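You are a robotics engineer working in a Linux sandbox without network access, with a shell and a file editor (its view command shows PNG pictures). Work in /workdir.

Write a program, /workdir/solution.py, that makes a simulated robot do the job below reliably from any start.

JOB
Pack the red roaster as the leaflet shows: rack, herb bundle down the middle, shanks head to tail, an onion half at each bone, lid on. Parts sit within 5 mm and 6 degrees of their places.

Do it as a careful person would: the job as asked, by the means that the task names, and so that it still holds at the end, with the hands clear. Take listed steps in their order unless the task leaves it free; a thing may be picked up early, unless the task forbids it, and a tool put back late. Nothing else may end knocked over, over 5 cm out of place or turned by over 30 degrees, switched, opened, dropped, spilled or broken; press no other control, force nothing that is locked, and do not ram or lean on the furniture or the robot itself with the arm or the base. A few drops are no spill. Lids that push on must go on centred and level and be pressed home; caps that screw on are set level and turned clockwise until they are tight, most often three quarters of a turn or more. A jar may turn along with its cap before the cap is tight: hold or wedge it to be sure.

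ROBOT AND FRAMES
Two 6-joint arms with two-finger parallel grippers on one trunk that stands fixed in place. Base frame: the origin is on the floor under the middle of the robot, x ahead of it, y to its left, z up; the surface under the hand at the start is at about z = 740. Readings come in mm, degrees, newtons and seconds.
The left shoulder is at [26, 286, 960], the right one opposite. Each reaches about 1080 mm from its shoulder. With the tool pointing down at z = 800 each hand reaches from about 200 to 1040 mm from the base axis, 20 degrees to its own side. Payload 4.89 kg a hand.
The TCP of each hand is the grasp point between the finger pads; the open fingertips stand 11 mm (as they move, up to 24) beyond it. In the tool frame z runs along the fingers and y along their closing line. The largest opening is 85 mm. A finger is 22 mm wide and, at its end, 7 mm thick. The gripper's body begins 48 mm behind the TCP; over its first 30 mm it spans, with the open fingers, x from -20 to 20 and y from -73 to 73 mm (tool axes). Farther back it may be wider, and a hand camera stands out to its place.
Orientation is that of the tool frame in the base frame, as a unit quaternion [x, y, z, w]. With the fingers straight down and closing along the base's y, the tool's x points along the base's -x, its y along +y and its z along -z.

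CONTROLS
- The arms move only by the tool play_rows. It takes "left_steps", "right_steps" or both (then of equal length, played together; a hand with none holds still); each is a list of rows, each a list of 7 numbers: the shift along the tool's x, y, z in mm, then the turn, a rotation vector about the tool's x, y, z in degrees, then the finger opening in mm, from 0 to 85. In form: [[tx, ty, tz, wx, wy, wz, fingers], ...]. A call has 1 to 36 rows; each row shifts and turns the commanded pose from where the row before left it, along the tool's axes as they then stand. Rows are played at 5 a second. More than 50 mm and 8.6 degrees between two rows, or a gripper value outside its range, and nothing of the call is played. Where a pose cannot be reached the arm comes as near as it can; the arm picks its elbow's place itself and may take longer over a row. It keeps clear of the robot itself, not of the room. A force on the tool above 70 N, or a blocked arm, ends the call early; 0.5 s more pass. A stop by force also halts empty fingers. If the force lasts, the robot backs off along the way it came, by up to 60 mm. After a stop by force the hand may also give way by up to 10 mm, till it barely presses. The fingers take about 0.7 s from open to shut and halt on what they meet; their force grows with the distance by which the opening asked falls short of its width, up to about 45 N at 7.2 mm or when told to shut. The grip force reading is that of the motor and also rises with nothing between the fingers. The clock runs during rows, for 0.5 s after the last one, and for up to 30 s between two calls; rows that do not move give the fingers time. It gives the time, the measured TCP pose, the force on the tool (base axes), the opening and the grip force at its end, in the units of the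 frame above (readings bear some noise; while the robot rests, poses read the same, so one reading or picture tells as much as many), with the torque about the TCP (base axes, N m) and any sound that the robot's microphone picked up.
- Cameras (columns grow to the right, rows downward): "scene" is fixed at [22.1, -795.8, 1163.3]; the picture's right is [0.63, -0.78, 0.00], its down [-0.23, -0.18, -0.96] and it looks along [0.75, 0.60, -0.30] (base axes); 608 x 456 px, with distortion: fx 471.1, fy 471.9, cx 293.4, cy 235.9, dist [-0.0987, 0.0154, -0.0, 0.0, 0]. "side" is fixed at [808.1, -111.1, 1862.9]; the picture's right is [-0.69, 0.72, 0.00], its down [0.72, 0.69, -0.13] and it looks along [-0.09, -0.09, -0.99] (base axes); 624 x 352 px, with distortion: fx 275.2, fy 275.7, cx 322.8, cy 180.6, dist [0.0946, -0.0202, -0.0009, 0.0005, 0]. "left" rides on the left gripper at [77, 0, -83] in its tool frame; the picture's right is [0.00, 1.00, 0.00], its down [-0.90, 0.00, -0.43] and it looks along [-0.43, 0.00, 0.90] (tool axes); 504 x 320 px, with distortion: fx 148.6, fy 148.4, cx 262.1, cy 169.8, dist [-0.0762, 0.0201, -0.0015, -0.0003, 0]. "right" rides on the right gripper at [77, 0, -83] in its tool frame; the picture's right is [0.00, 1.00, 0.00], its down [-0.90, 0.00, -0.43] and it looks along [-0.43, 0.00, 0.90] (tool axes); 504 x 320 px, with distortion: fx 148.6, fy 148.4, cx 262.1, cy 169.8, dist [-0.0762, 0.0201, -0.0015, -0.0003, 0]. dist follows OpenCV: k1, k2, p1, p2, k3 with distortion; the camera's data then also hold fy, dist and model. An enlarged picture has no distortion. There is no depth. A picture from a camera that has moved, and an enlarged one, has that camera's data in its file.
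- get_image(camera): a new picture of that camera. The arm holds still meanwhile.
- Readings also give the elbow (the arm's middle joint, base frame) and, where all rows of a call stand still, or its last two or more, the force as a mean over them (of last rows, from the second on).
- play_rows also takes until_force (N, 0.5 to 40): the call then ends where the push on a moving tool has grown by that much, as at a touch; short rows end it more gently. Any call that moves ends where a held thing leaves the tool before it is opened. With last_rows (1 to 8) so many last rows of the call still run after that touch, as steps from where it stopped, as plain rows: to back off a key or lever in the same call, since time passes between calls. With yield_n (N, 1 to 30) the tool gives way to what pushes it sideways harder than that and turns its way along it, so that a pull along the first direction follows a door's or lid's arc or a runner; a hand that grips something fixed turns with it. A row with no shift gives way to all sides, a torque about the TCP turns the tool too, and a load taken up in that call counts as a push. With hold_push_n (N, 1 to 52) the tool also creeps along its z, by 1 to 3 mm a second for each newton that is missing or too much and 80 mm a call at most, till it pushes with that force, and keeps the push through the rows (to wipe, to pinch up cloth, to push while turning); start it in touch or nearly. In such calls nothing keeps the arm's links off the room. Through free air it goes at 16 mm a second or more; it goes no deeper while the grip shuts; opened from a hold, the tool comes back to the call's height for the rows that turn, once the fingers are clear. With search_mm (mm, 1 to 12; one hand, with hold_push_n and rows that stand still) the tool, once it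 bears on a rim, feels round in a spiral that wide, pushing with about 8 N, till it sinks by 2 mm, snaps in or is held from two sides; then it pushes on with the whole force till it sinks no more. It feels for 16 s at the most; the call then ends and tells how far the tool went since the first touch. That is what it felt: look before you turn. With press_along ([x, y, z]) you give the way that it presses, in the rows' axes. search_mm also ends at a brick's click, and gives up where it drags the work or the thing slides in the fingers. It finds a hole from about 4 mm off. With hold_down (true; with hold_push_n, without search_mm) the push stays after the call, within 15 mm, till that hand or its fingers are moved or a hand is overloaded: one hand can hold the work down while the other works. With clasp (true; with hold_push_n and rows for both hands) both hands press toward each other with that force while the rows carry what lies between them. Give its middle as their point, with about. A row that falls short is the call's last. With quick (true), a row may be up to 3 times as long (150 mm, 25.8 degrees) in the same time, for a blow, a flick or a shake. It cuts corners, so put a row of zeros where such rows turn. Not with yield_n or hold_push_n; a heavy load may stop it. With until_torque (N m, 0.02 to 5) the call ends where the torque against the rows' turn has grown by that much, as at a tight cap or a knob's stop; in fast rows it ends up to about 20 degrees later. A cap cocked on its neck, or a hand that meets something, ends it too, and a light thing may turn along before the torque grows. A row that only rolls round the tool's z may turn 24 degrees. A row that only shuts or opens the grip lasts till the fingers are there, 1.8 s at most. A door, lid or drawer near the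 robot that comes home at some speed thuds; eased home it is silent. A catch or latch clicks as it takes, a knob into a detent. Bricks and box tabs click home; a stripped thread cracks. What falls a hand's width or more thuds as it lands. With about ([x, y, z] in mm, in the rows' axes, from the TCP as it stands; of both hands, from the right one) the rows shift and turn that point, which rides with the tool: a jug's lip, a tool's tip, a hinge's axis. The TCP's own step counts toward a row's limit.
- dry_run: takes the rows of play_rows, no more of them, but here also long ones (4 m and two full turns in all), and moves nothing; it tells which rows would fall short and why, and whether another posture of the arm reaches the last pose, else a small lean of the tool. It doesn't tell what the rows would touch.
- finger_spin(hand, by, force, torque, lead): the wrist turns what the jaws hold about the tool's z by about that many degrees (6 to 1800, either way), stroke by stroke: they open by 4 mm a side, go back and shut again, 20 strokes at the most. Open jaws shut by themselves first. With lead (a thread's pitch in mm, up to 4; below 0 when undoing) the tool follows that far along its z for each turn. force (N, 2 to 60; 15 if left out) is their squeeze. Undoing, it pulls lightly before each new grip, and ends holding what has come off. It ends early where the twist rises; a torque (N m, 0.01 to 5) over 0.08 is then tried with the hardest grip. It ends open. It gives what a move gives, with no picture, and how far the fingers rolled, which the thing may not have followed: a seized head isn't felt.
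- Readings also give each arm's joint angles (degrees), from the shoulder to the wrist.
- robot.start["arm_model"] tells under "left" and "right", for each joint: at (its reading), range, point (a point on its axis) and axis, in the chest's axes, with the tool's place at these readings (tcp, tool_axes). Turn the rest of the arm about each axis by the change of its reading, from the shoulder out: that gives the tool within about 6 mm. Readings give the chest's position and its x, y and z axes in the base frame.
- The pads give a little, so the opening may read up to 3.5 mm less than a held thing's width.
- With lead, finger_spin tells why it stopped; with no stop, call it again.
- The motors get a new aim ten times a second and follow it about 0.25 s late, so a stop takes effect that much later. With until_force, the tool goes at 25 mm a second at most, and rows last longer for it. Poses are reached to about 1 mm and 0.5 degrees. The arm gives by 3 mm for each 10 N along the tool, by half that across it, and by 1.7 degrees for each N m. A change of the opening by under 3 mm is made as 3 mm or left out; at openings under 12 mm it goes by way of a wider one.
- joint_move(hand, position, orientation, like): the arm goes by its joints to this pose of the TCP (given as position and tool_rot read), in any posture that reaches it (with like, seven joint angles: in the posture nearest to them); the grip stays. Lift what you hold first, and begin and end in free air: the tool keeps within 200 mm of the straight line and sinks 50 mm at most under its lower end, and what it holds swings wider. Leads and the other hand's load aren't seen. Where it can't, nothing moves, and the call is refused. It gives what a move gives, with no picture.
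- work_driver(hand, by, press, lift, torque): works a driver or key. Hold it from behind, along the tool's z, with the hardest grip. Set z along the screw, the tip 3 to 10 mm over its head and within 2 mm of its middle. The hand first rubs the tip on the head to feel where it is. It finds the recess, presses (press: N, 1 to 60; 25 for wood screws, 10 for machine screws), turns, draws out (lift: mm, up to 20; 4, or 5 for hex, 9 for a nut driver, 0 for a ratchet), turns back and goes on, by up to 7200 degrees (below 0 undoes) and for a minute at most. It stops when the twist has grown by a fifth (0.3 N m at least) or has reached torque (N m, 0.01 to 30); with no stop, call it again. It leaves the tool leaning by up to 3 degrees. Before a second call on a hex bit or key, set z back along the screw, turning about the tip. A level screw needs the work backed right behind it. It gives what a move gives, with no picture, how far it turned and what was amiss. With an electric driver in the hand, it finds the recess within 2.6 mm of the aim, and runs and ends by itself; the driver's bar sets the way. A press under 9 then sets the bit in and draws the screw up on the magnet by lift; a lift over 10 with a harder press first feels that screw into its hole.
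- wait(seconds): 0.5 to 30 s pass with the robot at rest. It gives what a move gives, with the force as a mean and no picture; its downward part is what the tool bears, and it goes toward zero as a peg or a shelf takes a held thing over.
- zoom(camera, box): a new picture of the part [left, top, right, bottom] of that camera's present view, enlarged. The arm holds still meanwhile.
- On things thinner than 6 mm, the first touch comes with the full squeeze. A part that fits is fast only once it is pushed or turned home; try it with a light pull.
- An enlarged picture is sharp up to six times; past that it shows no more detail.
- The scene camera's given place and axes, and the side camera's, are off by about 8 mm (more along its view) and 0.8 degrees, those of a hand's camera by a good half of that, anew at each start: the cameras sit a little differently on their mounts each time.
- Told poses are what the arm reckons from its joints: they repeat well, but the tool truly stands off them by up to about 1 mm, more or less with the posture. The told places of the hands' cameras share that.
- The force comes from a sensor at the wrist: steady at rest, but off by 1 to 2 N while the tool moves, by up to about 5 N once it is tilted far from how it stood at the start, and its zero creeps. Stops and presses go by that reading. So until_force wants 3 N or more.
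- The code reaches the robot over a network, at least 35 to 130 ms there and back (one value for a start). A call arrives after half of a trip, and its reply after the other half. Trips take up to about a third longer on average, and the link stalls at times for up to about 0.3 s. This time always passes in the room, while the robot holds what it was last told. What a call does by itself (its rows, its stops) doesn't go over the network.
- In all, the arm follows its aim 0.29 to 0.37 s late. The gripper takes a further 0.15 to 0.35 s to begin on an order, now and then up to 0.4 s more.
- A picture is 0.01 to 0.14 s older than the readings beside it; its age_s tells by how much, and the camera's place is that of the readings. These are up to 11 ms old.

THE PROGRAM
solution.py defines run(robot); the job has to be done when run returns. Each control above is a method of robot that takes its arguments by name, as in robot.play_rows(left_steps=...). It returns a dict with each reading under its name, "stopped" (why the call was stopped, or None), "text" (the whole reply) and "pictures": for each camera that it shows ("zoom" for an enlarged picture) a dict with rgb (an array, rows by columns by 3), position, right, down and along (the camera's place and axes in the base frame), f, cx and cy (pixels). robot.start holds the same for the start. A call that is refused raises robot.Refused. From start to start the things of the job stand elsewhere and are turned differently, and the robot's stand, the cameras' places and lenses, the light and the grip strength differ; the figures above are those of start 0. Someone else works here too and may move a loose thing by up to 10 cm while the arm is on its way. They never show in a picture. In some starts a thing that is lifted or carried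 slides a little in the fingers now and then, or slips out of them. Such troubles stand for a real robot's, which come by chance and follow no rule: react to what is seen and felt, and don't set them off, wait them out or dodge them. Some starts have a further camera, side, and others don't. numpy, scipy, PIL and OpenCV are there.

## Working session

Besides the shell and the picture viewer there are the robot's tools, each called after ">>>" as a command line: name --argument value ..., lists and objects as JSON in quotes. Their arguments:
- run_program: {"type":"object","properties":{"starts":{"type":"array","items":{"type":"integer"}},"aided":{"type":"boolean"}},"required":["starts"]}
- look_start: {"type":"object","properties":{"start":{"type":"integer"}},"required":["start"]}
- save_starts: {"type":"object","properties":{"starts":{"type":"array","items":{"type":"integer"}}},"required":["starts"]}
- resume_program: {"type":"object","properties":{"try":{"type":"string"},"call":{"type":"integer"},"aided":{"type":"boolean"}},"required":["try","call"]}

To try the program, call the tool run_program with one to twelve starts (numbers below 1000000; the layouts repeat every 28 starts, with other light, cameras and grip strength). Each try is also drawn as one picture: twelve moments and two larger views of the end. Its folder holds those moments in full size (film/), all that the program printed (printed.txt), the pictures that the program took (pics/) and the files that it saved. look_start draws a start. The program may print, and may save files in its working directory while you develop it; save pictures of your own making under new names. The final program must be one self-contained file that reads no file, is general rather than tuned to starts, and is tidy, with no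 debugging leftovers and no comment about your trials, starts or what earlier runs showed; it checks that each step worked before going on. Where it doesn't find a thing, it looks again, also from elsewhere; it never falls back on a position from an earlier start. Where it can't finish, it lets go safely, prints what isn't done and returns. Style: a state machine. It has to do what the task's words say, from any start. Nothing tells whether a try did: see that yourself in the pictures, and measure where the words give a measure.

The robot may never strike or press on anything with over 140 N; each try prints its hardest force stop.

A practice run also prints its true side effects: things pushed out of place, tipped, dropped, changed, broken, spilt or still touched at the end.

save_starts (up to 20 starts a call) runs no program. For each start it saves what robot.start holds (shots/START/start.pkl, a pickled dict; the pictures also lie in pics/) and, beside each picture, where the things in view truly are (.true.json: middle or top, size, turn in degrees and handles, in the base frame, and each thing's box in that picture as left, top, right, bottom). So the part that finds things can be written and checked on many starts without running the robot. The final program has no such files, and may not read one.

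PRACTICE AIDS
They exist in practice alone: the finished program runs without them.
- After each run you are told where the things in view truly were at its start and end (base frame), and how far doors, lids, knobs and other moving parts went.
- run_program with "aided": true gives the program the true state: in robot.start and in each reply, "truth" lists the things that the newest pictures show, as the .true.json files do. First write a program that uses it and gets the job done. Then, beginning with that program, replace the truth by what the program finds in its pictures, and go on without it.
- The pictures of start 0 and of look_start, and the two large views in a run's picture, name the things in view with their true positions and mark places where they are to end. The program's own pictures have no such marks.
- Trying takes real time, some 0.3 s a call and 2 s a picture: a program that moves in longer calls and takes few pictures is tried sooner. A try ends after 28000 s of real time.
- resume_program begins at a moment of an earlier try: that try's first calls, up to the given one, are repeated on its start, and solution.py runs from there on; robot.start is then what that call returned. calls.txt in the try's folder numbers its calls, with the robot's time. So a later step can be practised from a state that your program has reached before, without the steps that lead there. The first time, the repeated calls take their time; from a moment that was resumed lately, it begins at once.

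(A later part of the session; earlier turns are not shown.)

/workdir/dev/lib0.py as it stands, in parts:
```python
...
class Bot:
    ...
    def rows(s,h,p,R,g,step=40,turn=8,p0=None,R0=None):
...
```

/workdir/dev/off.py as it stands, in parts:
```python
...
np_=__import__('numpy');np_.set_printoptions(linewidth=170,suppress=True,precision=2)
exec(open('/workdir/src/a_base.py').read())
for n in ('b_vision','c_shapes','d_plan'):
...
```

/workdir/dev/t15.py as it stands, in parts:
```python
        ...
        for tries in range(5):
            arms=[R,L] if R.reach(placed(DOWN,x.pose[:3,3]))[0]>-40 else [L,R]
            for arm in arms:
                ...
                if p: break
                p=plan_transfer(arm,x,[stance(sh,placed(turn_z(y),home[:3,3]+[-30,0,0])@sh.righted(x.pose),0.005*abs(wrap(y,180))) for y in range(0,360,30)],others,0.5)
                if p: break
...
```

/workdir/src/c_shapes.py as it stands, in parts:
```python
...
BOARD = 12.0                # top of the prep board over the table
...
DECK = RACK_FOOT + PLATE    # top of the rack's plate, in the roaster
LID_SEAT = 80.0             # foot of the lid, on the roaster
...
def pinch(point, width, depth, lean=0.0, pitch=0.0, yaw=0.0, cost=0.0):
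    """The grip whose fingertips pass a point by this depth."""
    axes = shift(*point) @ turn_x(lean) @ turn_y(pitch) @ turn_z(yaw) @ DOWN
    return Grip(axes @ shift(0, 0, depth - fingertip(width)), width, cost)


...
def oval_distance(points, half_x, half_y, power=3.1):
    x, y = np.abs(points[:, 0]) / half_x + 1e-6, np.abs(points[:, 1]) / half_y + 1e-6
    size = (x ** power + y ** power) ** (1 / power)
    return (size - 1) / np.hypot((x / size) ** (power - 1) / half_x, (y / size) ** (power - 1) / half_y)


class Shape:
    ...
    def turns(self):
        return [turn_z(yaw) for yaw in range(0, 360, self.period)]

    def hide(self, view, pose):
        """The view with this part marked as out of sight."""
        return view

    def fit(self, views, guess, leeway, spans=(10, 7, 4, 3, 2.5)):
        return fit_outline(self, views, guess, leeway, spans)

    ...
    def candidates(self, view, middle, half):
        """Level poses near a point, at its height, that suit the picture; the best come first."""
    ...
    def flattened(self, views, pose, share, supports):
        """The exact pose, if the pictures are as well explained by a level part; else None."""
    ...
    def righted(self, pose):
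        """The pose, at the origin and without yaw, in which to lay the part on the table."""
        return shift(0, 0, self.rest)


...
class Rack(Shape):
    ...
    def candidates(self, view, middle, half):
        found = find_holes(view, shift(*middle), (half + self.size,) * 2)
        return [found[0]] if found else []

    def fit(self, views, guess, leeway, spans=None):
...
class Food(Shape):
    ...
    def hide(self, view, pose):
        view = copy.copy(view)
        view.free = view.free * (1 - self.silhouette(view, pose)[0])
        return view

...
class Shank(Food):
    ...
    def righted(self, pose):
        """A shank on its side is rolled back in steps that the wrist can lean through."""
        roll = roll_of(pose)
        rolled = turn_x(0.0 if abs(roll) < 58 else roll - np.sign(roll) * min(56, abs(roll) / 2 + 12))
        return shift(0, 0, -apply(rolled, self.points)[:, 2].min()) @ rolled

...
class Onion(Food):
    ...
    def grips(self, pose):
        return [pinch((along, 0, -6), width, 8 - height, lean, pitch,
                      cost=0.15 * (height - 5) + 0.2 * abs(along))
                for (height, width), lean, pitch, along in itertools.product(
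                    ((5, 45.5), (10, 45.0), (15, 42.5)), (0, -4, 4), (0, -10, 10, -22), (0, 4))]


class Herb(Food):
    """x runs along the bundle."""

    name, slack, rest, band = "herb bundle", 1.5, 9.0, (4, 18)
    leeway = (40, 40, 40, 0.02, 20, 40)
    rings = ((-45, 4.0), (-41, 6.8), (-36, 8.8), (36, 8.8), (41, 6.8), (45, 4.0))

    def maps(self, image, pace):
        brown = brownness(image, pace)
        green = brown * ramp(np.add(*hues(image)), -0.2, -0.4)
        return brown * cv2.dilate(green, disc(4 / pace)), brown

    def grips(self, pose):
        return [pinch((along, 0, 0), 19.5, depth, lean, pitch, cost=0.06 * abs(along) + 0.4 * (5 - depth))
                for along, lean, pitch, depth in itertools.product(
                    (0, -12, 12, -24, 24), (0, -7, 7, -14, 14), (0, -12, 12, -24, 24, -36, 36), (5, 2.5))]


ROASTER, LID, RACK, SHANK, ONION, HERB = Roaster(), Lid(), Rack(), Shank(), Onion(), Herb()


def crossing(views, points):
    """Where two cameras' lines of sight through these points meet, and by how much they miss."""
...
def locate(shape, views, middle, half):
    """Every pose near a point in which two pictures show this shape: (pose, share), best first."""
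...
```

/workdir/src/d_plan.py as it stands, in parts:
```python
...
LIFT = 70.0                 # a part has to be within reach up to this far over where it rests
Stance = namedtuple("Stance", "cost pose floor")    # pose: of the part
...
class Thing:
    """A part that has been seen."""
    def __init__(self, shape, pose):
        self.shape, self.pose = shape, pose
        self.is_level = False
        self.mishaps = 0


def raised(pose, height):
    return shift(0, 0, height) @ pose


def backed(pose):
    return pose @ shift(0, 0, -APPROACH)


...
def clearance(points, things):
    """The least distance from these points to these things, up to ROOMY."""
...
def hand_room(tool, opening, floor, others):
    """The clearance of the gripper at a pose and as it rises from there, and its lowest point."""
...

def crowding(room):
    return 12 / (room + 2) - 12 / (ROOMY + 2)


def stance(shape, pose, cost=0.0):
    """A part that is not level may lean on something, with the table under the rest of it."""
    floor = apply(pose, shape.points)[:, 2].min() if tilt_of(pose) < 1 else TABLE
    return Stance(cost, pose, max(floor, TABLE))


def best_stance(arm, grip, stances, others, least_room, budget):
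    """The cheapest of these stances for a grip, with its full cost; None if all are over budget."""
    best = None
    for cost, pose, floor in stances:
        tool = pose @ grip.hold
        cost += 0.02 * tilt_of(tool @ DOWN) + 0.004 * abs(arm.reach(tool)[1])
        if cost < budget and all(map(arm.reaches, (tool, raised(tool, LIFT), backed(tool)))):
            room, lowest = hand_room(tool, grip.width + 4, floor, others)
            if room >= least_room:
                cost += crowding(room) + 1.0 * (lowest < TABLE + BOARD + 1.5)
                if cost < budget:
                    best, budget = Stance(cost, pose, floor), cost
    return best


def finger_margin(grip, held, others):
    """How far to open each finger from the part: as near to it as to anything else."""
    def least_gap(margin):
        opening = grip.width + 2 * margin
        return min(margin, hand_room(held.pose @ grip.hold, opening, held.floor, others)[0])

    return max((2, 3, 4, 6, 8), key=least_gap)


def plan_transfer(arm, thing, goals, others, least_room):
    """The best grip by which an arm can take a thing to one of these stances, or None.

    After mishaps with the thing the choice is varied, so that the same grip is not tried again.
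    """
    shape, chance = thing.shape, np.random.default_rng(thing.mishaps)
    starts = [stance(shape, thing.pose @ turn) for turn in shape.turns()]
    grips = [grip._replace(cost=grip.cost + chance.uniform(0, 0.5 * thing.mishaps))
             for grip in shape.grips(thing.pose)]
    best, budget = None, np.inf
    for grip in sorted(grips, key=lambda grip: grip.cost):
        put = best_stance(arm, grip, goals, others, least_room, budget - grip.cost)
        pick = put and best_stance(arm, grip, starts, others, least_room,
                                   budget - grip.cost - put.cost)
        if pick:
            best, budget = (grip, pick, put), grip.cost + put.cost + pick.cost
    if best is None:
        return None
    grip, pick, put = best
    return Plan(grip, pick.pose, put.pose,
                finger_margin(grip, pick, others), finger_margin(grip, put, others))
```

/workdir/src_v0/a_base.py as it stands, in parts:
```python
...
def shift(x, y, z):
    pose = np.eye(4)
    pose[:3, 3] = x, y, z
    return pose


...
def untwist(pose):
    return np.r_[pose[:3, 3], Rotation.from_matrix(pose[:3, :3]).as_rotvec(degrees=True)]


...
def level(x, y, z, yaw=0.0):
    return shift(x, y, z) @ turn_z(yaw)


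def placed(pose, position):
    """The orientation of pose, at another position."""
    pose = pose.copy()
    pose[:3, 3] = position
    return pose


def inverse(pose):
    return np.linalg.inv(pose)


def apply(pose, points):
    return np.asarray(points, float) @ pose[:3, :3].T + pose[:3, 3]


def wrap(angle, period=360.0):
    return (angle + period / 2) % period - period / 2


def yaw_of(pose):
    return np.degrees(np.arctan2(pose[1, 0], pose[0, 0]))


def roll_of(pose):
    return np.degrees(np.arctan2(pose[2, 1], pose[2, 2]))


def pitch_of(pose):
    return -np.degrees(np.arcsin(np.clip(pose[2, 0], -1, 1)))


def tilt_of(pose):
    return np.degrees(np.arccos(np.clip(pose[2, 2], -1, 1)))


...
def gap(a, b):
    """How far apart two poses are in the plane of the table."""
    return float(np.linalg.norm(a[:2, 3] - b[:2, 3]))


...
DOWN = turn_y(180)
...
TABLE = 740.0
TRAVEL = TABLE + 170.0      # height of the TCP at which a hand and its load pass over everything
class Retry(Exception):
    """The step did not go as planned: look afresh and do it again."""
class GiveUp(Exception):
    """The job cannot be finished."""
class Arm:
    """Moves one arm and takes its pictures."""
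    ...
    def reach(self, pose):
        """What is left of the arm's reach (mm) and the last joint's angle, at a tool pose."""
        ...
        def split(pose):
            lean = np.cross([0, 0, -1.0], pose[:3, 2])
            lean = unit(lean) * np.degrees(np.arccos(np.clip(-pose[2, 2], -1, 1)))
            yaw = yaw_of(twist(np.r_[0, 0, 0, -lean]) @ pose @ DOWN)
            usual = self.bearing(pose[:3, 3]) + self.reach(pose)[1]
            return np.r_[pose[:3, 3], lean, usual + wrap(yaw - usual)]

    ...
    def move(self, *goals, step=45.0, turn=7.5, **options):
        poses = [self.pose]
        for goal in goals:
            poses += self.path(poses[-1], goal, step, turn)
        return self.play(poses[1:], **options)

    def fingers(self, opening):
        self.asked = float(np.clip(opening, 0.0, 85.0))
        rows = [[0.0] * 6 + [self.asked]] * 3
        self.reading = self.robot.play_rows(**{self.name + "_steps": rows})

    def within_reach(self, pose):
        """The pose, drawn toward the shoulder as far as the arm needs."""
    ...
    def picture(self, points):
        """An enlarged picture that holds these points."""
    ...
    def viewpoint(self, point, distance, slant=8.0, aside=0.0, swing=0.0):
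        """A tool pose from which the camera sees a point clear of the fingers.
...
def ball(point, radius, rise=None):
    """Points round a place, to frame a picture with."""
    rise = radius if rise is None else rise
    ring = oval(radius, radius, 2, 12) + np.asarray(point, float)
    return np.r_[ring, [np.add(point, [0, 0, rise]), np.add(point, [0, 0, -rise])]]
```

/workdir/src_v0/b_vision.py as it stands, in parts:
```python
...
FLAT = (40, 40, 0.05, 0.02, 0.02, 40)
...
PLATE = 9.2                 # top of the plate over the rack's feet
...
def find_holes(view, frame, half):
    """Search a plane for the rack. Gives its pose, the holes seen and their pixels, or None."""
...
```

```bash
cd /workdir && python3 - <<'E'
p='src/c_shapes.py';s=open(p).read()
a=s.index('        return [pinch((along, 0, -6)');b=s.index('\n\n\nclass Herb')
s=s[:a]+'''        return [pinch((along, 0, -6), width, 8 - height, lean, pitch, yaw,
                      cost=0.15 * (height - 5) + 0.05 * along)
                for (height, width), (pitch, along), lean, yaw in itertools.product(
                    ((5, 45.5), (10, 45.0), (15, 42.5)), ((0, 0), (-5, 0), (-10, 4), (-24, 0)),
                    (0, -4, 4), (0, 180))]'''+s[b:]
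a=s.index('        return [pinch((along, 0, 0), 19.5');b=s.index('\n\n\nROASTER, LID')
s=s[:a]+'''        return [pinch((along, 0, 0), 19.5, depth, lean, pitch,
                      cost=0.06 * abs(along) + 0.4 * (5 - depth))
                for along, lean, pitch, depth in itertools.product(
                    (0, -12, 12, -24, 24), range(-21, 22, 7), range(-40, 41, 10), (5, 2.5, 0, -2))]'''+s[b:]
open(p,'w').write(s)

p='src/d_plan.py';s=open(p).read()
a=s.index('def crowding');b=s.index('def finger_margin')
s=s[:a]+'''def stance(shape, pose, cost=0.0):
    """A part that is not level may lean on something, with the table under the rest of it."""
    floor = apply(pose, shape.points)[:, 2].min() if tilt_of(pose) < 1 else TABLE
    return Stance(cost, pose, max(floor, TABLE))


def best_stance(arm, grip, stances, others, least_room, kerb, budget):
    """The cheapest of these stances for a grip, with its full cost; None if all are over budget.

    Under the height kerb the fingers might meet an edge that is not known.
    """
    best = None
    for cost, pose, floor in stances:
        tool = pose @ grip.hold
        cost += (tilt_of(tool @ DOWN) / 30) ** 2 + 0.004 * abs(arm.reach(tool)[1])
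        if cost < budget and all(map(arm.reaches, (tool, raised(tool, LIFT), backed(tool)))):
            room, lowest = hand_room(tool, grip.width + 4, floor, others)
            if room >= least_room:
                cost += 12 / (room + 3) + 0.15 * max(0.0, max(floor + 4, kerb) - lowest)
                if cost < budget:
                    best, budget = Stance(cost, pose, floor), cost
    return best


'''+s[b:]
s=s.replace('''        put = best_stance(arm, grip, goals, others, least_room, budget - grip.cost)
        pick = put and best_stance(arm, grip, starts, others, least_room,
''','''        put = best_stance(arm, grip, goals, others, least_room, TABLE, budget - grip.cost - 0.8)
        pick = put and best_stance(arm, grip, starts, others, least_room, TABLE + BOARD + 2,
''')
open(p,'w').write(s)
E
cat > src/e_job.py <<'E'


# ---------------------------------------------------------------------------------------------
# The job

Slot = namedtuple("Slot", "name shape pose")        # pose: in the roaster's frame

SLOTS = (
    Slot("rack", RACK, shift(0, 0, DECK)),
    Slot("herb bundle", HERB, shift(0, 0, DECK + HERB.rest)),
    Slot("left shank", SHANK, level(-28, 41, DECK + SHANK.rest, 0)),
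    Slot("right shank", SHANK, level(28, -41, DECK + SHANK.rest, 180)),
    Slot("far onion half", ONION, shift(70, 38, DECK + ONION.rest)),
    Slot("near onion half", ONION, shift(-70, -38, DECK + ONION.rest)),
    Slot("lid", LID, shift(0, 0, LID_SEAT)),
)
COUNTS = {ROASTER: 1, LID: 1, RACK: 1, SHANK: 2, ONION: 2, HERB: 1}

FIRST_LOOKS = ((800, -50), (800, 200), (800, -350), (680, -50), (900, 50))
SQUEEZE = 12.0              # N on food: enough to hold it level, far from harming it
MOST_SETBACKS, MOST_TRANSFERS = 25, 45


class Job:
    """A state machine. Each state is a method that returns the next one, or None at the end."""

    def __init__(self, robot):
        self.robot = robot
        self.left, self.right = Arm(robot, "left"), Arm(robot, "right")
        self.arm = self.left
        self.things = []
        self.hints = {}             # for each shape, where to begin looking for a missing one
        self.filled = {}            # for each filled slot's name, the thing in it
        self.spots = []             # places where food may be put down: (position, cost)
        self.row = None             # where the rack stood at first
        self.calibrated = []
        self.thing, self.slots, self.arms, self.plan = None, [], [], None
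        self.in_hand = None         # pose of the held thing in the tool frame
        self.setbacks = self.transfers = 0

    def run(self):
        state = self.find_rack
        while state:
            try:
                state = state()
            except (Retry, self.robot.Refused) as trouble:
                print(f"Setback: {trouble}")
                self.setbacks += 1
                if self.setbacks > MOST_SETBACKS + 3:
                    break
                state = self.recover if self.setbacks <= MOST_SETBACKS else self.finish
            except GiveUp as reason:
                print(f"Cannot go on: {reason}")
                state = self.finish
        missing = [slot.name for slot in SLOTS if slot.name not in self.filled]
        print("Not in place: " + ", ".join(missing) if missing else "The roaster is packed.")

    # -- What is known ---------------------------------------------------------------------

    def known(self, shape):
        return [thing for thing in self.things if thing.shape is shape]

    def lacks(self, shape):
        return len(self.known(shape)) < COUNTS[shape]

    def others(self, thing):
        return [other for other in self.things if other is not thing]

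    def forget(self, thing):
        self.things = self.others(thing)
        self.hints[thing.shape] = thing.pose[:2, 3]
        self.filled = {name: other for name, other in self.filled.items() if other is not thing}

    @property
    def roaster(self):
        return self.known(ROASTER)[0]

    def in_roaster(self, pose):
        return not self.lacks(ROASTER) and oval_distance(
            apply(inverse(self.roaster.pose), [pose[:3, 3]]), 121, 86)[0] < 0

    def contents(self):
        return [thing for thing in self.things
                if thing.shape is not ROASTER and self.in_roaster(thing.pose)]

    def move_roaster(self, pose):
        """Take a new measure of the roaster; what lies in it goes along."""
        pose = min((pose @ turn for turn in ROASTER.turns()),
                   key=lambda turned: abs(wrap(yaw_of(turned) - yaw_of(self.roaster.pose))))
        change = pose @ inverse(self.roaster.pose)
        for thing in self.contents() + [self.roaster]:
            thing.pose = change @ thing.pose
        return change

    def fills(self, thing, slot):
        """Whether a thing lies well in a slot. At first it has to lie better than is asked."""
        error = inverse(self.roaster.pose @ slot.pose) @ thing.pose
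        turned = 0.0 if thing.shape is ONION else abs(wrap(yaw_of(error), thing.shape.period))
        settled = thing.mishaps >= 2 or self.filled.get(slot.name) is thing
        most_off, most_turned = (4.2, 5.0) if settled else (3.0, 3.5)
        return (thing.shape is slot.shape and thing.is_level
                and np.linalg.norm(error[:3, 3]) < most_off and turned < most_turned)

    # -- Looking ---------------------------------------------------------------------------

    def use(self, arm):
        if arm is not self.arm:
            self.arm.park()
            self.arm = arm

    def nearer_arm(self, point):
        """The right arm, which serves the roaster, unless the point is too far for it."""
        spare = [arm.reach(placed(DOWN, point))[0] for arm in (self.right, self.left)]
        return self.right if spare[0] > min(-30.0, spare[1]) else self.left

    def look(self, arm, point, radius, distance, slant=8.0, aside=0.0, swing=0.0):
        self.use(arm)
        arm.go(arm.viewpoint(point, distance, slant, aside, swing))
        return arm.picture(ball(point, radius, 30))

    def look_twice(self, arm, point, radius, distance, aside):
        first = aside if arm.pose[1, 3] > point[1] else -aside
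        return [self.look(arm, point, radius, distance, aside=angle) for angle in (first, -first)]

    def without_others(self, views, thing):
        for other in self.others(thing):
            views = [other.shape.hide(view, other.pose) for view in views]
        return views

    def refit(self, thing, views):
        """Measure a thing in two pictures. False if they do not show it near its last place."""
        shape, views = thing.shape, self.without_others(views, thing)
        fits = [shape.measure(views, thing.pose)] + locate(shape, views, thing.pose[:3, 3], 30)
        pose, share = max(fits, key=lambda fit: fit[1])
        if share < shape.least_share or gap(pose, thing.pose) > 45:
            return False
        supports = (DECK,) if self.in_roaster(pose) and not shape.firm else shape.supports
        flat = shape.flattened(views, pose, share, supports)
        thing.pose, thing.is_level = (pose, False) if flat is None else (flat, True)
        return True

    def scan(self, point, half):
        """Look for whatever is missing, round a point of the table."""
        point = np.r_[point, TABLE + 25]
        views = self.look_twice(self.nearer_arm(point), point, half + 10, 200 + 0.85 * half, 16)
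        for shape in COUNTS:
            for pose, _ in locate(shape, views, point, half) if self.lacks(shape) else ():
                taken = any(gap(pose, thing.pose) < 60 if shape.firm else
                            thing.shape.distance(apply(inverse(thing.pose), [pose[:3, 3]]))[0] < 0
                            for thing in self.things if thing.shape is shape or not shape.firm)
                if self.lacks(shape) and not taken:
                    self.things.append(Thing(shape, pose))

    def search(self, shape):
        """Scan the likeliest place for a shape, then more and more of the table."""
        hint = self.hints[shape]
        places = [(self.row[0] + dx, y) for dx in (-130, 90) for y in range(-520, 521, 208)]
        places.sort(key=lambda place: np.linalg.norm(place - hint))
        for place, half in [(hint, 240), (hint, 130)] + [(place, 160) for place in places]:
            if not self.lacks(shape):
                break
            self.scan(np.minimum(place, [self.row[0] + 160, 560]), half)

    # -- Handling --------------------------------------------------------------------------

    def squeeze_gently(self, width):
        """Close in small steps until the fingers press with about SQUEEZE."""
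        arm = self.arm
        if arm.asked > width + 4:
            arm.fingers(width + 1)
        while arm.squeeze < 2 and arm.asked > max(width - 14, 12):
            arm.fingers(arm.asked - 3)
        for _ in range(3):
            if 2 <= arm.squeeze < SQUEEZE - 2:
                tighter = arm.asked - min(3.0, (SQUEEZE - arm.squeeze) / 4.0)
                arm.fingers(arm.asked + 3)
                arm.fingers(tighter)

    def holds(self):
        """Whether the thing is in the hand. A grip on food that has slackened is taken up."""
        arm = self.arm
        if arm.squeeze < 4 and arm.asked > 12:
            arm.fingers(arm.asked - 3)
        return arm.squeeze > 2.5 and arm.opening > 0.5 * self.plan.grip.width

    def check_hold(self):
        if not self.holds():
            raise Retry(f"the {self.thing.shape.name} has left the hand")

    def hover(self, tool):
        return self.arm.within_reach(raised(tool, max(0.0, TRAVEL - tool[2, 3])))

    def rise(self):
        """Lift the hand clear of everything, straight up for a start."""
        start = self.arm.pose
        if start[2, 3] < TRAVEL - 10:
            self.arm.move(raised(start, min(LIFT, TRAVEL - start[2, 3])), self.hover(start), step=20)

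    def feel_down(self, tool):
        """Lower the load toward a tool pose until it rests. Gives how far over the pose that is."""
        arm, touch = self.arm, self.thing.shape.touch
        arm.go(self.hover(tool))
        if arm.move(raised(tool, LIFT), raised(tool, 6), step=3.0, until_force=touch):
            self.check_hold()
            arm.go(raised(arm.pose, 6))
        arm.move(raised(tool, 4), raised(tool, -12), step=0.8, until_force=touch)
        return arm.pose[2, 3] - tool[2, 3]

    def let_go(self, margin):
        arm = self.arm
        self.thing.pose, self.in_hand = arm.pose @ self.in_hand, None
        arm.fingers(arm.opening + 2 * margin + 1)
        arm.go(backed(arm.pose), step=10)
        self.rise()

    def spare_places(self):
        """Stances in which to put the thing down away from the roaster, for a better grip later."""
        thing, shape = self.thing, self.thing.shape
        chance = np.random.default_rng(self.transfers)
        if shape.firm:
            poses = [(thing.home @ turn, 0.0) for turn in shape.turns()]
        else:
            poses = [(level(*spot, yaw) @ shape.righted(thing.pose),
                      cost + 0.005 * abs(wrap(yaw, 180)) + chance.uniform(0, 0.5 * thing.mishaps))
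                     for spot, cost in self.spots for yaw in range(0, 360, 30)]
        return [stance(shape, pose, cost) for pose, cost in poses
                if shape.firm or clearance(apply(pose, shape.points[::7]), self.others(thing)) > 8]

    # -- States ----------------------------------------------------------------------------

    def find_rack(self):
        for x, y in FIRST_LOOKS:
            point = np.array([x, y, TABLE + PLATE])
            view = self.look(self.nearer_arm(point), point, 260, 480, 18)
            for pose in RACK.candidates(view, point, 220):
                self.things = [Thing(RACK, placed(pose, (*pose[:2, 3], point[2])))]
                return self.calibrate
        raise GiveUp("the rack is nowhere to be seen")

    def calibrate(self):
        """Find how each camera sits on its hand, from pictures of the rack."""
        rack, = self.things
        for arm in (self.right, self.left):
            if arm in self.calibrated:
                continue
            swing, sightings = 70 - 12 * (self.setbacks % 4), []
            for distance, slant, turn in ((420, 15, 0), (300, 30, -swing), (260, 42, 0),
                                          (300, 30, swing), (200, 8, 0)):
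                view = self.look(arm, rack.pose[:3, 3], 125, distance, slant, swing=turn)
                found = find_holes(view, placed(np.eye(4), rack.pose[:3, 3]), (150, 150))
                if found:
                    sightings.append((view, *found[1:]))
            mount, pose, miss = calibrate(sightings) if len(sightings) >= 4 else (None, None, np.inf)
            if miss > 0.8 + 0.2 * self.setbacks:
                raise Retry("the pictures of the rack do not agree")
            arm.mount, rack.pose = mount, pose
            self.calibrated.append(arm)
        x, y = self.row = rack.pose[:2, 3]
        self.hints = {shape: np.array([x, y - 300] if shape.firm else [x + 20, y + 190])
                      for shape in COUNTS}
        return self.take_stock

    def take_stock(self):
        """Find everything that is missing. Food that is not needed yet can wait."""
        for shape in reversed(COUNTS):
            self.search(shape)
        if self.lacks(ROASTER):
            raise GiveUp("the roaster is nowhere to be seen")
        if not self.spots:
            near = max(self.roaster.pose[0, 3] - 70, self.row[0] - 105)
            self.spots = [((near + dx, self.row[1], TABLE), dx / 60) for dx in (0, 70, 140)]
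        return self.inspect

    def inspect(self):
        """Measure the roaster and what lies in it or on it."""
        roaster = self.roaster
        covers = [thing for thing in self.contents() if thing.shape.firm and thing.pose[2, 3] > TABLE + 45]
        arm = self.right
        views = self.look_twice(arm, roaster.pose[:3, 3] + [0, 0, 70], 150, 260, 20 if covers else 12)
        if not covers:
            if not self.refit_roaster(views):
                self.forget(roaster)
                raise Retry("the roaster is not where it was")
        food = [thing for thing in self.contents() if not thing.shape.firm]
        for thing in covers or food or self.contents():
            if not self.refit(thing, views):
                self.forget(thing)
                raise Retry(f"the {thing.shape.name} is not to be seen in the roaster")
        self.filled = {slot.name: thing for slot in SLOTS for thing in self.contents()
                       if self.fills(thing, slot)}
        return self.choose

    def refit_roaster(self, views):
        roaster = self.roaster
        fits = [ROASTER.measure(views, roaster.pose)]
        if fits[0][1] < 0.7:
            fits += locate(ROASTER, views, roaster.pose[:3, 3], 120)
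        pose, share = max(fits, key=lambda fit: fit[1])
        if share > ROASTER.least_share:
            self.move_roaster(pose)
        return share > ROASTER.least_share

    def choose(self):
        """Take the leaflet's first step that is not done, and a thing to do it with."""
        empty = [slot for slot in SLOTS if slot.name not in self.filled]
        if not empty:
            return self.finish
        self.transfers += 1
        if self.transfers > MOST_TRANSFERS:
            raise GiveUp("too many attempts")
        shape = empty[0].shape
        self.slots = [slot for slot in empty if slot.shape is shape]
        loose = [thing for thing in self.known(shape) if thing not in self.filled.values()]
        if not loose:
            raise GiveUp(f"no {shape.name} is to be seen")
        strays = [thing for thing in self.contents()
                  if thing.shape is not shape and thing not in self.filled.values()]
        if strays:
            loose, self.slots = [max(strays, key=lambda thing: thing.pose[2, 3])], []
        return self.aim_at(min(loose, key=lambda thing: gap(thing.pose, self.roaster.pose)))

    def aim_at(self, thing):
        self.thing = thing
        first = self.right if thing.shape.firm else self.nearer_arm(thing.pose[:3, 3])
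        self.arms = [first, self.left if first is self.right else self.right]
        return self.measure

    def measure(self):
        """Look closely at the thing, with the camera of the arm that is to take it."""
        thing, shape = self.thing, self.thing.shape
        if self.in_roaster(thing.pose):
            self.arms = [self.right]
            self.use(self.right)
            return self.make_plan
        views = self.look_twice(self.arms[0], thing.pose[:3, 3], shape.size + 25,
                                max(230, 190 + shape.size), 20 if shape.firm else 25)
        if not self.refit(thing, views):
            self.forget(thing)
            print(f"The {shape.name} is not where it was.")
            return self.take_stock
        if shape.firm and thing.is_level:
            thing.home = thing.pose
        return self.make_plan

    def make_plan(self):
        thing, arm, others = self.thing, self.arms[0], self.others(self.thing)
        least_room = max(-1.5, 0.5 - 0.5 * thing.mishaps)
        goals = [stance(thing.shape, self.roaster.pose @ slot.pose @ turn,
                        0.005 * gap(thing.pose, self.roaster.pose @ slot.pose))
                 for slot in self.slots for turn in thing.shape.turns()]
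        self.plan = thing.is_level and plan_transfer(
            arm, thing, goals, others, least_room if arm is self.right else 2.0)
        self.plan = self.plan or plan_transfer(arm, thing, self.spare_places(), others, least_room)
        if self.plan:
            return self.grasp
        self.arms.pop(0)
        if self.arms:
            return self.measure
        thing.mishaps += 1
        near = [other for other in others if not other.shape.firm and gap(other.pose, thing.pose) < 110
                and other not in self.filled.values()]
        if not near or not self.slots:
            raise Retry(f"no way to take the {thing.shape.name}")
        self.slots = []
        return self.aim_at(min(near, key=lambda other: gap(other.pose, thing.pose)))

    def grasp(self):
        arm, thing, plan = self.arm, self.thing, self.plan
        shape, tool = thing.shape, plan.start @ plan.grip.hold
        arm.asked = min(85.0, plan.grip.width + 2 * plan.pick_margin)
        arm.go(self.hover(backed(tool)))
        arm.go(backed(tool), step=4.0, until_force=6.0)
        views = self.without_others([arm.picture(ball(thing.pose[:3, 3], shape.size + 20, 30))], thing)
        pose, share = shape.fit(views, plan.start, (10, 10, 1, 0.5, 0.5, 10), (8, 5, 3, 2.5))
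        if (share < 0.7 * shape.least_share or gap(pose, plan.start) > 4) and thing.mishaps % 3 < 2:
            raise Retry(f"the {shape.name} has moved")
        if arm.move(tool, step=2.5, until_force=5.0) and gap3(arm.pose, tool) > 3:
            raise Retry(f"the fingers met something on their way to the {shape.name}")
        if shape.firm:
            arm.fingers(0)
        else:
            self.squeeze_gently(plan.grip.width)
        if arm.squeeze < 4 or abs(arm.opening - plan.grip.width) > min(7.0, 0.6 * plan.grip.width):
            raise Retry(f"the fingers have not closed on the {shape.name} as they should")
        self.in_hand = inverse(plan.grip.hold)
        self.in_hand[::2, 3] = (inverse(arm.pose) @ plan.start)[::2, 3]
        return self.carry

    def carry(self):
        """Bring the thing over its goal, and see that both are still as they were."""
        arm, thing, shape = self.arm, self.thing, self.thing.shape
        if not shape.firm and thing.is_level and thing.pose[2, 3] > TABLE + shape.rest + 6 \
                and not self.in_roaster(thing.pose):
            self.spots.append(((*thing.pose[:2, 3], TABLE + BOARD), 3.0))
        self.forget(thing)
        self.things.append(thing)
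        arm.go(raised(arm.pose, LIFT), self.hover(arm.pose), step=20)
        self.check_hold()
        arm.go(self.hover(self.plan.goal @ inverse(self.in_hand)), step=30, turn=6)
        self.check_hold()
        thing.pose = arm.pose @ self.in_hand
        views = self.without_others([arm.picture(ball(thing.pose[:3, 3], shape.size + 10, 25))], thing)
        if shape is not LID:
            pose, share = shape.fit(views, thing.pose, (8, 1, 4, 1, 10, 2), (8, 5, 3, 2.5))
            slide = untwist(inverse(thing.pose) @ pose)
            if share > 0.7 * shape.least_share and (
                    shape is RACK or np.linalg.norm(slide[:3]) > 3 or np.linalg.norm(slide[3:]) > 5):
                self.in_hand = inverse(arm.pose) @ pose
        if not shape.firm and self.in_roaster(self.plan.goal):
            view = shape.hide(arm.picture(apply(self.roaster.pose, ROASTER.points)), thing.pose)
            pose, share = ROASTER.measure([view], self.roaster.pose)
            if share < ROASTER.least_share:
                raise Retry("the roaster has moved")
            self.plan = self.plan._replace(goal=self.move_roaster(pose) @ self.plan.goal)
        return self.set_down

    def set_down(self):
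        packing = self.in_roaster(self.plan.goal)
        height = self.feel_down(self.plan.goal @ inverse(self.in_hand))
        if packing and height > 8:
            raise Retry(f"the {self.thing.shape.name} met something over its place")
        self.let_go(self.plan.put_margin)
        self.thing.mishaps += self.in_roaster(self.plan.start) or self.thing.is_level and (
            self.arm is self.right and not packing)
        return self.inspect if packing or self.in_roaster(self.plan.start) else self.choose

    def put_back(self):
        self.rise()
        self.feel_down(self.plan.start @ inverse(self.in_hand))
        self.let_go(self.plan.pick_margin)

    def recover(self):
        """Get the hand empty and clear, and doubt what was near it."""
        if len(self.calibrated) < 2:
            return self.find_rack
        self.empty_hand()
        if self.thing:
            self.thing.mishaps += 1
        return self.take_stock

    def empty_hand(self):
        arm = self.arm
        if self.in_hand is not None and self.holds():
            self.put_back()
        elif self.in_hand is not None:
            self.thing.pose, self.in_hand = arm.pose @ self.in_hand, None
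            self.forget(self.thing)
        if arm.pose[2, 3] < TRAVEL - 40:
            arm.fingers(max(arm.opening + 6, 20))
            arm.move(arm.pose @ shift(0, 0, -30), step=10)
        self.rise()

    def finish(self):
        self.empty_hand()
        self.arm.park()


def gap3(a, b):
    return np.linalg.norm(a[:3, 3] - b[:3, 3])


def run(robot):
    Job(robot).run()
E
python3 - <<'E'
p='/workdir/src/a_base.py';s=open(p).read()
s=s.replace('''    def fingers(self, opening):''','''    def go(self, *goals, **options):
        """A move that nothing should stop."""
        reason = self.move(*goals, **options)
        if reason:
            raise Retry(reason)

    def park(self):
        self.go(level(430, self.side * 480, 1060) @ DOWN)

    def fingers(self, opening):''')
open(p,'w').write(s)
p='/workdir/src/d_plan.py';s=open(p).read()
s=s.replace('''        self.is_level = False
''','''        self.home = pose            # where it last stood on the table
        self.is_level = False
''')
open(p,'w').write(s)
E
cat > dev/log.py <<'E'


# ---- development logging
import pickle, time as _time, os as _os
from PIL import Image as _Image
np.set_printoptions(linewidth=200,suppress=True,precision=1)
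_LOG=open('log.txt','w')
def log(*a): print(*a,file=_LOG,flush=True)
_print=print
def print(*a,**k):
    if 'file' not in k: _print(*a,file=_LOG,flush=True)
    _print(*a,**k)
_K={'red roaster':ROASTER,'red roaster lid':LID,'seared lamb shank':SHANK,'red onion half':ONION,'herb bundle':HERB,'roasting rack':RACK}
_S=dict(truth=[],n=0,clock=0,pics=[],calls=0,state='')
def _tpose(t):
    c=list(t['centre']);n=t['name']
    if 'roaster' in n: c[2]=t['foot_top_z'][0]
    if 'rack' in n: c[2]=t['foot_top_z'][0]+PLATE
    return level(*c,t['yaw']+(0 if 'shank' in n else 90))
def _d(p): return '(%.1f,%.1f,%.1f y%.1f p%.1f r%.1f)'%(*p[:3,3],yaw_of(p),pitch_of(p),roll_of(p))
def _vs(shape,p):
    T=[t for t in _S['truth'] if _K.get(t['name']) is shape]
    if not T: return ''
    t=min(T,key=lambda t:gap(_tpose(t),p));q=_tpose(t)
    return ' ERR(%.1f,%.1f,%.1f y%.1f t%d)'%(*(p-q)[:3,3],wrap(yaw_of(p)-yaw_of(q),shape.period) if shape is not ONION else 0,t['tilt'])
class _Robot:
    def __init__(s,r): s.r=r;s.start=r.start;s.Refused=r.Refused
    def zoom(s,**k):
        r=s.r.zoom(**k);_S['truth']=r.get('truth',_S['truth']);_S['last']=r['pictures']['zoom'];_S['calls']+=1;return r
    def play_rows(s,**k):
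        r=s.r.play_rows(**k);_S['truth']=r.get('truth',_S['truth']);_S['clock']=r['clock'];_S['calls']+=1
        a='left' if 'left_steps' in k else 'right';rows=np.array(k[a+'_steps'])
        if 'until_force' in k or r['stopped'] or not rows[:,:6].any():
            log('    #%d'%_S['calls'],a[0],len(rows),'rows ask %.1f'%rows[-1,6],'->',r[a+'_position'],'F',r[a+'_ft_force'],'w',r[a+'_width'],'f',r[a+'_finger_force'],(r['stopped'] or '')[:90])
        snd=[l for l in r['text'].split('\n') if 'sound' in l or 'heard' in l]
        if snd: log('    SOUND',snd)
        return r
    def __getattr__(s,n): return getattr(s.r,n)
_pic=Arm.picture
def _picture(s,points):
    v=_pic(s,points);v.index=len(_S['pics'])
    _S['pics'].append(dict(label=_S['state'],arm=s.name,camera=s.camera,opening=s.opening,picture=_S['last'],truth=_S['truth'],mount=s.mount,things=[(t.shape.name,t.pose,t.is_level) for t in _S['job'].things]))
    return v
Arm.picture=_picture
def _wrap_state(name):
    f=getattr(Job,name)
    def g(s,*a):
        _S['state']=name;log('%s t=%.0f call %d pic %d'%(name.upper(),_S['clock'],_S['calls'],len(_S['pics'])),s.thing.shape.name if s.thing else '',s.arm.name)
        r=f(s,*a)
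        if name=='calibrate':
            for arm in s.calibrated: log('   mount',arm.name,np.round(untwist(arm.mount),2).tolist())
        if name=='take_stock':
            for t in s.things: log('   stock',t.shape.name,_d(t.pose))
        if name=='inspect':
            log('   roaster',_d(s.roaster.pose),_vs(ROASTER,s.roaster.pose),'filled',list(s.filled))
            T=[t for t in _S['truth'] if t['name']=='red roaster']
            for t in s.contents():
                o='   in: %s %s'%(t.shape.name,_d(inverse(s.roaster.pose)@t.pose))
                U=[u for u in _S['truth'] if _K.get(u['name']) is t.shape]
                if T and U: u=min(U,key=lambda u:gap(_tpose(u),t.pose));o+=' TRUE %s t%d'%(_d(inverse(_tpose(T[0]))@_tpose(u)),u['tilt'])
                log(o)
        if name=='make_plan' and s.plan:
            p=s.plan;h=p.grip.hold@DOWN;oth=s.others(s.thing)
            log('   plan hold',_d(h),'w%.1f'%p.grip.width,'goal',_d(p.goal),'margins',p.pick_margin,p.put_margin,'room %.1f/%.1f'%tuple(hand_room(q@p.grip.hold,p.grip.width+4,0,oth)[0] for q in(p.start,p.goal)))
        if name in('set_down',): log('   let go at',_d(s.thing.pose),_vs(s.thing.shape,s.thing.pose))
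        return r
    g.__name__=name;setattr(Job,name,g)
for _n in 'find_rack calibrate take_stock inspect choose measure make_plan grasp carry set_down put_back recover finish'.split(): _wrap_state(_n)
_refit=Job.refit
def _refit2(s,thing,views):
    ok=_refit(s,thing,views);log('   refit',thing.shape.name,ok,'level' if thing.is_level else 'NOTLEVEL',_d(thing.pose),_vs(thing.shape,thing.pose),'share',_S.get('shares'));return ok
Job.refit=_refit2
_fl=Shape.flattened
def _fl2(s,views,pose,share,supports):
    _S['quiet']=True;r=_fl(s,views,pose,share,supports)
    _S['shares']='%.2f free %s'%(share,_d(pose))+('' if r is None else ' flat %.2f'%s.fit(views,r,FLAT,(2.5,))[1]);_S['quiet']=False;return r
Shape.flattened=_fl2
def _wrap_fit(c):
    f=c.fit
    def g(s,views,guess,*a,**k):
        r=f(s,views,guess,*a,**k)
        if len(views)==1 and _S['state'] in('grasp','carry'): log('   fit1',s.name,'pic',views[0].index,'share %.2f'%r[1],'delta',untwist(inverse(guess)@r[0]),_vs(s,r[0]),'guess',_vs(s,guess))
        return r
    c.fit=g
_wrap_fit(Shape);_wrap_fit(Rack)
_cal=calibrate
def calibrate(sightings):
    r=_cal(sightings);log('   calib',len(sightings),'miss %.2f'%r[2],_d(r[1]),_vs(RACK,r[1]));return r
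_scan=Job.scan
def _scan2(s,point,half):
    n=len(s.things);t0=_time.time();_scan(s,point,half);log('   scan',np.round(point),half,s.arm.name,'%.0fs'%(_time.time()-t0),[t.shape.name+_vs(t.shape,t.pose) for t in s.things[n:]])
Job.scan=_scan2
_fd=Job.feel_down
def _fd2(s,tool):
    h=_fd(s,tool);log('   rests %.1f over; off'%h,untwist(inverse(tool)@s.arm.pose),_vs(s.thing.shape,s.arm.pose@s.in_hand));return h
Job.feel_down=_fd2
def run(robot):
    j=_S['job']=Job(_Robot(robot));t0=_time.time()
    try: j.run()
    finally:
        log('END t=%.0f real %.0f setbacks %d transfers %d pics %d'%(_S['clock'],_time.time()-t0,j.setbacks,j.transfers,len(_S['pics'])))
        pickle.dump(_S['pics'],open('data.pkl','wb'))
E
cat > build.sh <<'E'
#!/bin/bash
cd /workdir; cat src/a_base.py src/b_vision.py src/c_shapes.py src/d_plan.py src/e_job.py > solution.py
[ "$1" = dev ] && cat dev/log.py >> solution.py
python3 -m py_compile solution.py && wc -l solution.py
E
chmod +x build.sh; ./build.sh dev
sed -i 's/placed(turn_z(y),home\[:3,3\]+\[-30,0,0\])/level(max(ro.pose[0,3]-70,home[0,3]-105),home[1,3],TABLE,y)/; s/arms=\[R,L\] if /arms=[R,L] if sh.firm or /;s/>-40 else/>-30 else/' dev/t15.py
export OMP_NUM_THREADS=1 OPENBLAS_NUM_THREADS=1; (python3 dev/t15.py $(seq 0 13) > /tmp/a.txt 2>&1 & python3 dev/t15.py $(seq 14 27) > /tmp/b.txt 2>&1; wait); cat /tmp/a.txt /tmp/b.txt | sed -E 's/ s-?[0-9]+\/-?[0-9]+//g; s/ c12\/12.0//g'
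```

```text
1676 solution.py
0: R r[x-79 z40 t0/0] H l[x-41 z20 t40/40 c12/3.3] S r[x15 z16 t14/14 c12/2.3] S r[x15 z16 t14/14 c12/2.3] O r[x-3 z23 t5/5 c12/1.7] O l[x0 z13 t0/0] r[x-3 z23 t5/5 c12/1.7] L r[x-0 z57 t0/0] 4s
1: R r[x-79 z40 t0/0] H r[x-3 z19 t10/10] S r[x15 z16 t14/14 c12/2.3] S r[x15 z16 t14/14 c12/2.3] O r[x-3 z23 t5/5 c12/1.7] O r[x-3 z23 t5/5 c12/1.7] L r[x-0 z57 t0/0] 4s
2: R r[x-79 z40 t0/0] H l[x-4 z21 t12/12] S r[x15 z16 t14/14 c12/2.3] S l[x-8 z6 t21/31 c12/11.7] r[x-22 z12 t14/15 c12/11.7] r[x15 z16 t14/14 c12/2.3] O r[x-3 z23 t5/5 c12/1.7] O r[x-3 z23 t5/5 c12/1.7] L r[x-0 z57 t0/0] 7s
3: R r[x-79 z40 t0/0] H l[x13 z23 t31/31 c12/10.4] S r[x15 z16 t14/14 c12/2.3] S r[x-19 z9 t12/12] r[x15 z16 t14/14 c12/2.3] O r[x-1 z23 t11/11 c12/2.2] O l[x-0 z13 t0/0] r[x-3 z23 t5/5 c12/1.7] L r[x-0 z57 t0/0] 5s
4: R r[x-79 z40 t0/0] H l[x-41 z20 t40/40] r[x-0 z19 t0/0] S r[x15 z16 t14/14 c12/2.3] S r[x15 z16 t14/14 c12/2.3] O l[x-2 z13 t5/5] r[x-3 z23 t5/5 c12/1.7] O l[x-0 z13 t0/0] r[x-3 z23 t5/5 c12/1.7] L r[x-0 z57 t0/0] 6s
5: R r[x-79 z40 t0/0] H l[x-15 z19 t10/10] S r[x15 z16 t14/14 c12/2.3] S l[x-22 z9 t0/0] r[x15 z16 t14/14 c12/2.3] O l[x-0 z13 t0/0] r[x-3 z23 t5/5 c12/1.7] O l[x0 z13 t0/0] r[x-3 z23 t5/5 c12/1.7] L r[x-0 z57 t0/0] 6s
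6: R r[x-79 z40 t0/0] H l[x-7 z21 t20/20 c12/7.4] S r[x-22 z9 t0/0] r[x15 z16 t14/14 c12/2.3] S r[x19 z15 t18/18 c12/1.4] O r[x-3 z23 t5/5 c12/1.7] O l[x-0 z13 t0/0] r[x-3 z23 t5/5 c12/1.7] L r[x-0 z57 t0/0] 5s
7: R r[x-79 z40 t0/0] H l[x-16 z23 t17/17 c12/5.0] S r[x11 z15 t18/18 c12/1.2] S l[x-22 z9 t0/0] r[x15 z16 t14/14 c12/2.3] O l[x0 z13 t0/0] r[x-3 z23 t5/5 c12/1.7] O l[x0 z13 t0/0] r[x-3 z23 t5/5 c12/1.7] L r[x-0 z57 t0/0] 5s
8: R r[x-79 z40 t0/0] H l[x-28 z21 t12/12 c12/10.7] S r[x15 z16 t14/14 c12/2.3] S r[x-22 z-1 t21/35] r[x-8 z12 t21/33] r[x15 z16 t14/14 c12/2.3] O r[x-3 z23 t5/5 c12/1.7] O r[x-1 z23 t11/11 c12/2.2] L r[x-0 z57 t0/0] 6s
9: R r[x-79 z40 t0/0] H l[x-9 z24 t24/24 c12/2.7] S r[x15 z16 t14/14 c12/2.3] S r[x15 z16 t14/14 c12/2.3] O r[x-3 z23 t5/5 c12/1.7] O r[x-3 z23 t5/5 c12/1.7] L r[x-0 z57 t0/0] 4s
10: R r[x-79 z40 t0/0] H l[x-3 z19 t10/10] S r[x15 z16 t14/14 c12/2.3] S r[x-8 z11 t7/7] r[x15 z16 t14/14 c12/2.3] O l[x0 z13 t0/0] r[x-3 z23 t5/5 c12/1.7] O l[x0 z13 t0/0] r[x-3 z23 t5/5 c12/1.7] L r[x-0 z57 t0/0] 7s
11: R r[x-79 z40 t0/0] H l[x-28 z21 t12/12 c12/10.7] S r[x15 z16 t14/14 c12/2.3] S r[x-22 z9 t7/7] r[x15 z16 t14/14 c12/2.3] O l[x0 z13 t0/0] r[x-3 z23 t5/5 c12/1.7] O l[x0 z13 t0/0] r[x-3 z23 t5/5 c12/1.7] L r[x-0 z57 t0/0] 5s
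12: R r[x-79 z40 t0/0] H l[x20 z23 t21/21] S r[x15 z16 t14/14 c12/2.3] S r[x15 z16 t14/14 c12/2.3] O r[x-3 z23 t5/5 c12/1.7] O r[x-1 z23 t11/11 c12/2.2] L r[x-0 z57 t0/0] 4s
13: R r[x-79 z40 t0/0] H l[x-3 z19 t10/10] S r[x15 z16 t14/14 c9/2.3] S r[x15 z16 t14/14 c12/2.3] O l[x-0 z13 t0/0] r[x-3 z23 t5/5 c12/1.7] O l[x-0 z13 t0/0] r[x-3 z23 t5/5 c12/1.7] L r[x-0 z57 t0/0] 6s
14: R r[x-79 z40 t0/0] H l[x-0 z23 t21/21] r[x-0 z19 t0/0] S r[x15 z16 t14/14 c12/2.3] S r[x11 z15 t18/18 c12/1.2] O l[x-0 z13 t0/0] r[x-3 z23 t5/5 c12/1.7] O l[x0 z13 t0/0] r[x-3 z23 t5/5 c12/1.7] L r[x-0 z57 t0/0] 7s
15: R r[x-79 z40 t0/0] H l[x-4 z23 t17/17 c12/5.6] S l[x-22 z9 t0/0 c9/12.0] r[x15 z16 t14/14 c12/2.3] S l[x-22 z9 t0/0] r[x15 z16 t14/14 c12/2.3] O l[x-2 z13 t5/5] r[x-3 z23 t5/5 c12/1.7] O l[x0 z13 t0/0] r[x-3 z23 t5/5 c12/1.7] L r[x-0 z57 t0/0] 6s
16: R r[x-79 z40 t0/0] H l[x-7 z21 t20/20] r[x-0 z19 t0/0] S r[x-8 z4 t14/38] r[x-22 z8 t7/21] r[x15 z16 t14/14 c12/2.3] S r[x-22 z9 t0/0] r[x15 z16 t14/14 c12/2.3] O r[x-3 z23 t5/5 c12/1.7] O l[x-0 z13 t0/0] r[x-3 z23 t5/5 c12/1.7] L r[x-0 z57 t0/0] 7s
17: R r[x-79 z40 t0/0] H l[x-4 z21 t12/12] S r[x15 z16 t14/14 c12/2.3] S l[x-22 z9 t0/0] r[x15 z16 t14/14 c12/2.3] O l[x-0 z13 t0/0] r[x-3 z23 t5/5 c12/1.7] O l[x0 z13 t0/0] r[x-3 z23 t5/5 c12/1.7] L r[x-0 z57 t0/0] 6s
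18: R r[x-79 z40 t0/0] H l[x-41 z20 t40/40 c12/3.3] S r[x15 z16 t14/14 c12/2.3] S r[x5 z16 t14/14 c12/0.5] O r[x-3 z23 t5/5 c12/1.7] O r[x-3 z23 t5/5 c12/1.7] L r[x-0 z57 t0/0] 4s
19: R r[x-79 z40 t0/0] H l[x-28 z21 t12/12 c12/10.7] S r[x-22 z9 t0/0] r[x15 z16 t14/14 c12/2.3] S l[x-22 z9 t0/0] r[x15 z16 t14/14 c12/2.3] O l[x-0 z13 t0/0] r[x-3 z23 t5/5 c12/1.7] O l[x-0 z13 t0/0] r[x-3 z23 t5/5 c12/1.7] L r[x-0 z57 t0/0] 6s
20: R r[x-79 z40 t0/0] H FAIL S r[x11 z15 t18/18 c12/1.2] S l[x-22 z9 t0/0] r[x19 z15 t18/18 c12/1.4] O l[x-2 z13 t5/5] r[x-3 z23 t5/5 c12/1.7] O l[x0 z13 t0/0] r[x-1 z23 t11/11 c12/2.2] L r[x-0 z57 t0/0] 7s
21: R r[x-79 z40 t0/0] H l[x-0 z19 t0/0] r[x-0 z19 t0/0] S r[x15 z16 t14/14 c12/2.3] S r[x-4 z0 t24/37] r[x5 z14 t21/26] r[x15 z16 t14/14 c12/2.3] O r[x-1 z23 t11/11 c12/2.2] O l[x0 z13 t0/0] r[x-3 z23 t5/5 c12/1.7] L r[x-0 z57 t0/0] 8s
22: R r[x-79 z40 t0/0] H l[x-0 z19 t0/0] r[x-0 z19 t0/0] S r[x15 z16 t14/14 c12/2.3] S r[x15 z16 t14/14 c12/2.3] O r[x-1 z23 t11/11 c12/2.2] O r[x-3 z23 t5/5 c12/1.7] L r[x-0 z57 t0/0] 5s
23: R r[x-79 z40 t0/0] H l[x-16 z21 t12/12] S r[x15 z16 t14/14 c12/2.3] S r[x15 z16 t14/14 c12/2.3] O l[x-0 z13 t0/0] r[x-3 z23 t5/5 c12/1.7] O l[x-0 z13 t0/0] r[x-3 z23 t5/5 c12/1.7] L r[x-0 z57 t0/0] 5s
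24: R r[x-79 z40 t0/0] H l[x-15 z19 t10/10] S r[x15 z16 t14/14 c12/2.3] S r[x15 z16 t14/14 c12/2.3] O r[x-1 z23 t11/11 c12/2.2] O l[x-0 z13 t0/0] r[x-3 z23 t5/5 c12/1.7] L r[x-0 z57 t0/0] 5s
25: R r[x-79 z40 t0/0] H l[x-7 z21 t20/20] r[x-0 z19 t0/0] S r[x15 z16 t14/14 c12/2.3] S l[x-22 z9 t0/0] r[x15 z16 t14/14 c12/2.3] O l[x-0 z13 t0/0] r[x-3 z23 t5/5 c12/1.7] O l[x-0 z13 t0/0] r[x-3 z23 t5/5 c12/1.7] L r[x-0 z57 t0/0] 6s
26: R r[x-79 z40 t0/0] H l[x-28 z23 t17/17 c12/3.9] S r[x15 z16 t14/14 c12/2.3] S l[x-22 z9 t0/0] r[x15 z16 t14/14 c12/2.3] O l[x-2 z13 t5/5] r[x-3 z23 t5/5 c12/1.7] O l[x-0 z13 t0/0] r[x-3 z23 t5/5 c12/1.7] L r[x-0 z57 t0/0] 6s
27: R r[x-79 z40 t0/0] H l[x-28 z21 t12/12 c12/10.7] S r[x15 z16 t14/14 c12/2.3] S r[x15 z16 t14/14 c12/2.3] O r[x-3 z23 t5/5 c12/1.7] O r[x-3 z23 t5/5 c12/1.7] L r[x-0 z57 t0/0] 5s
```

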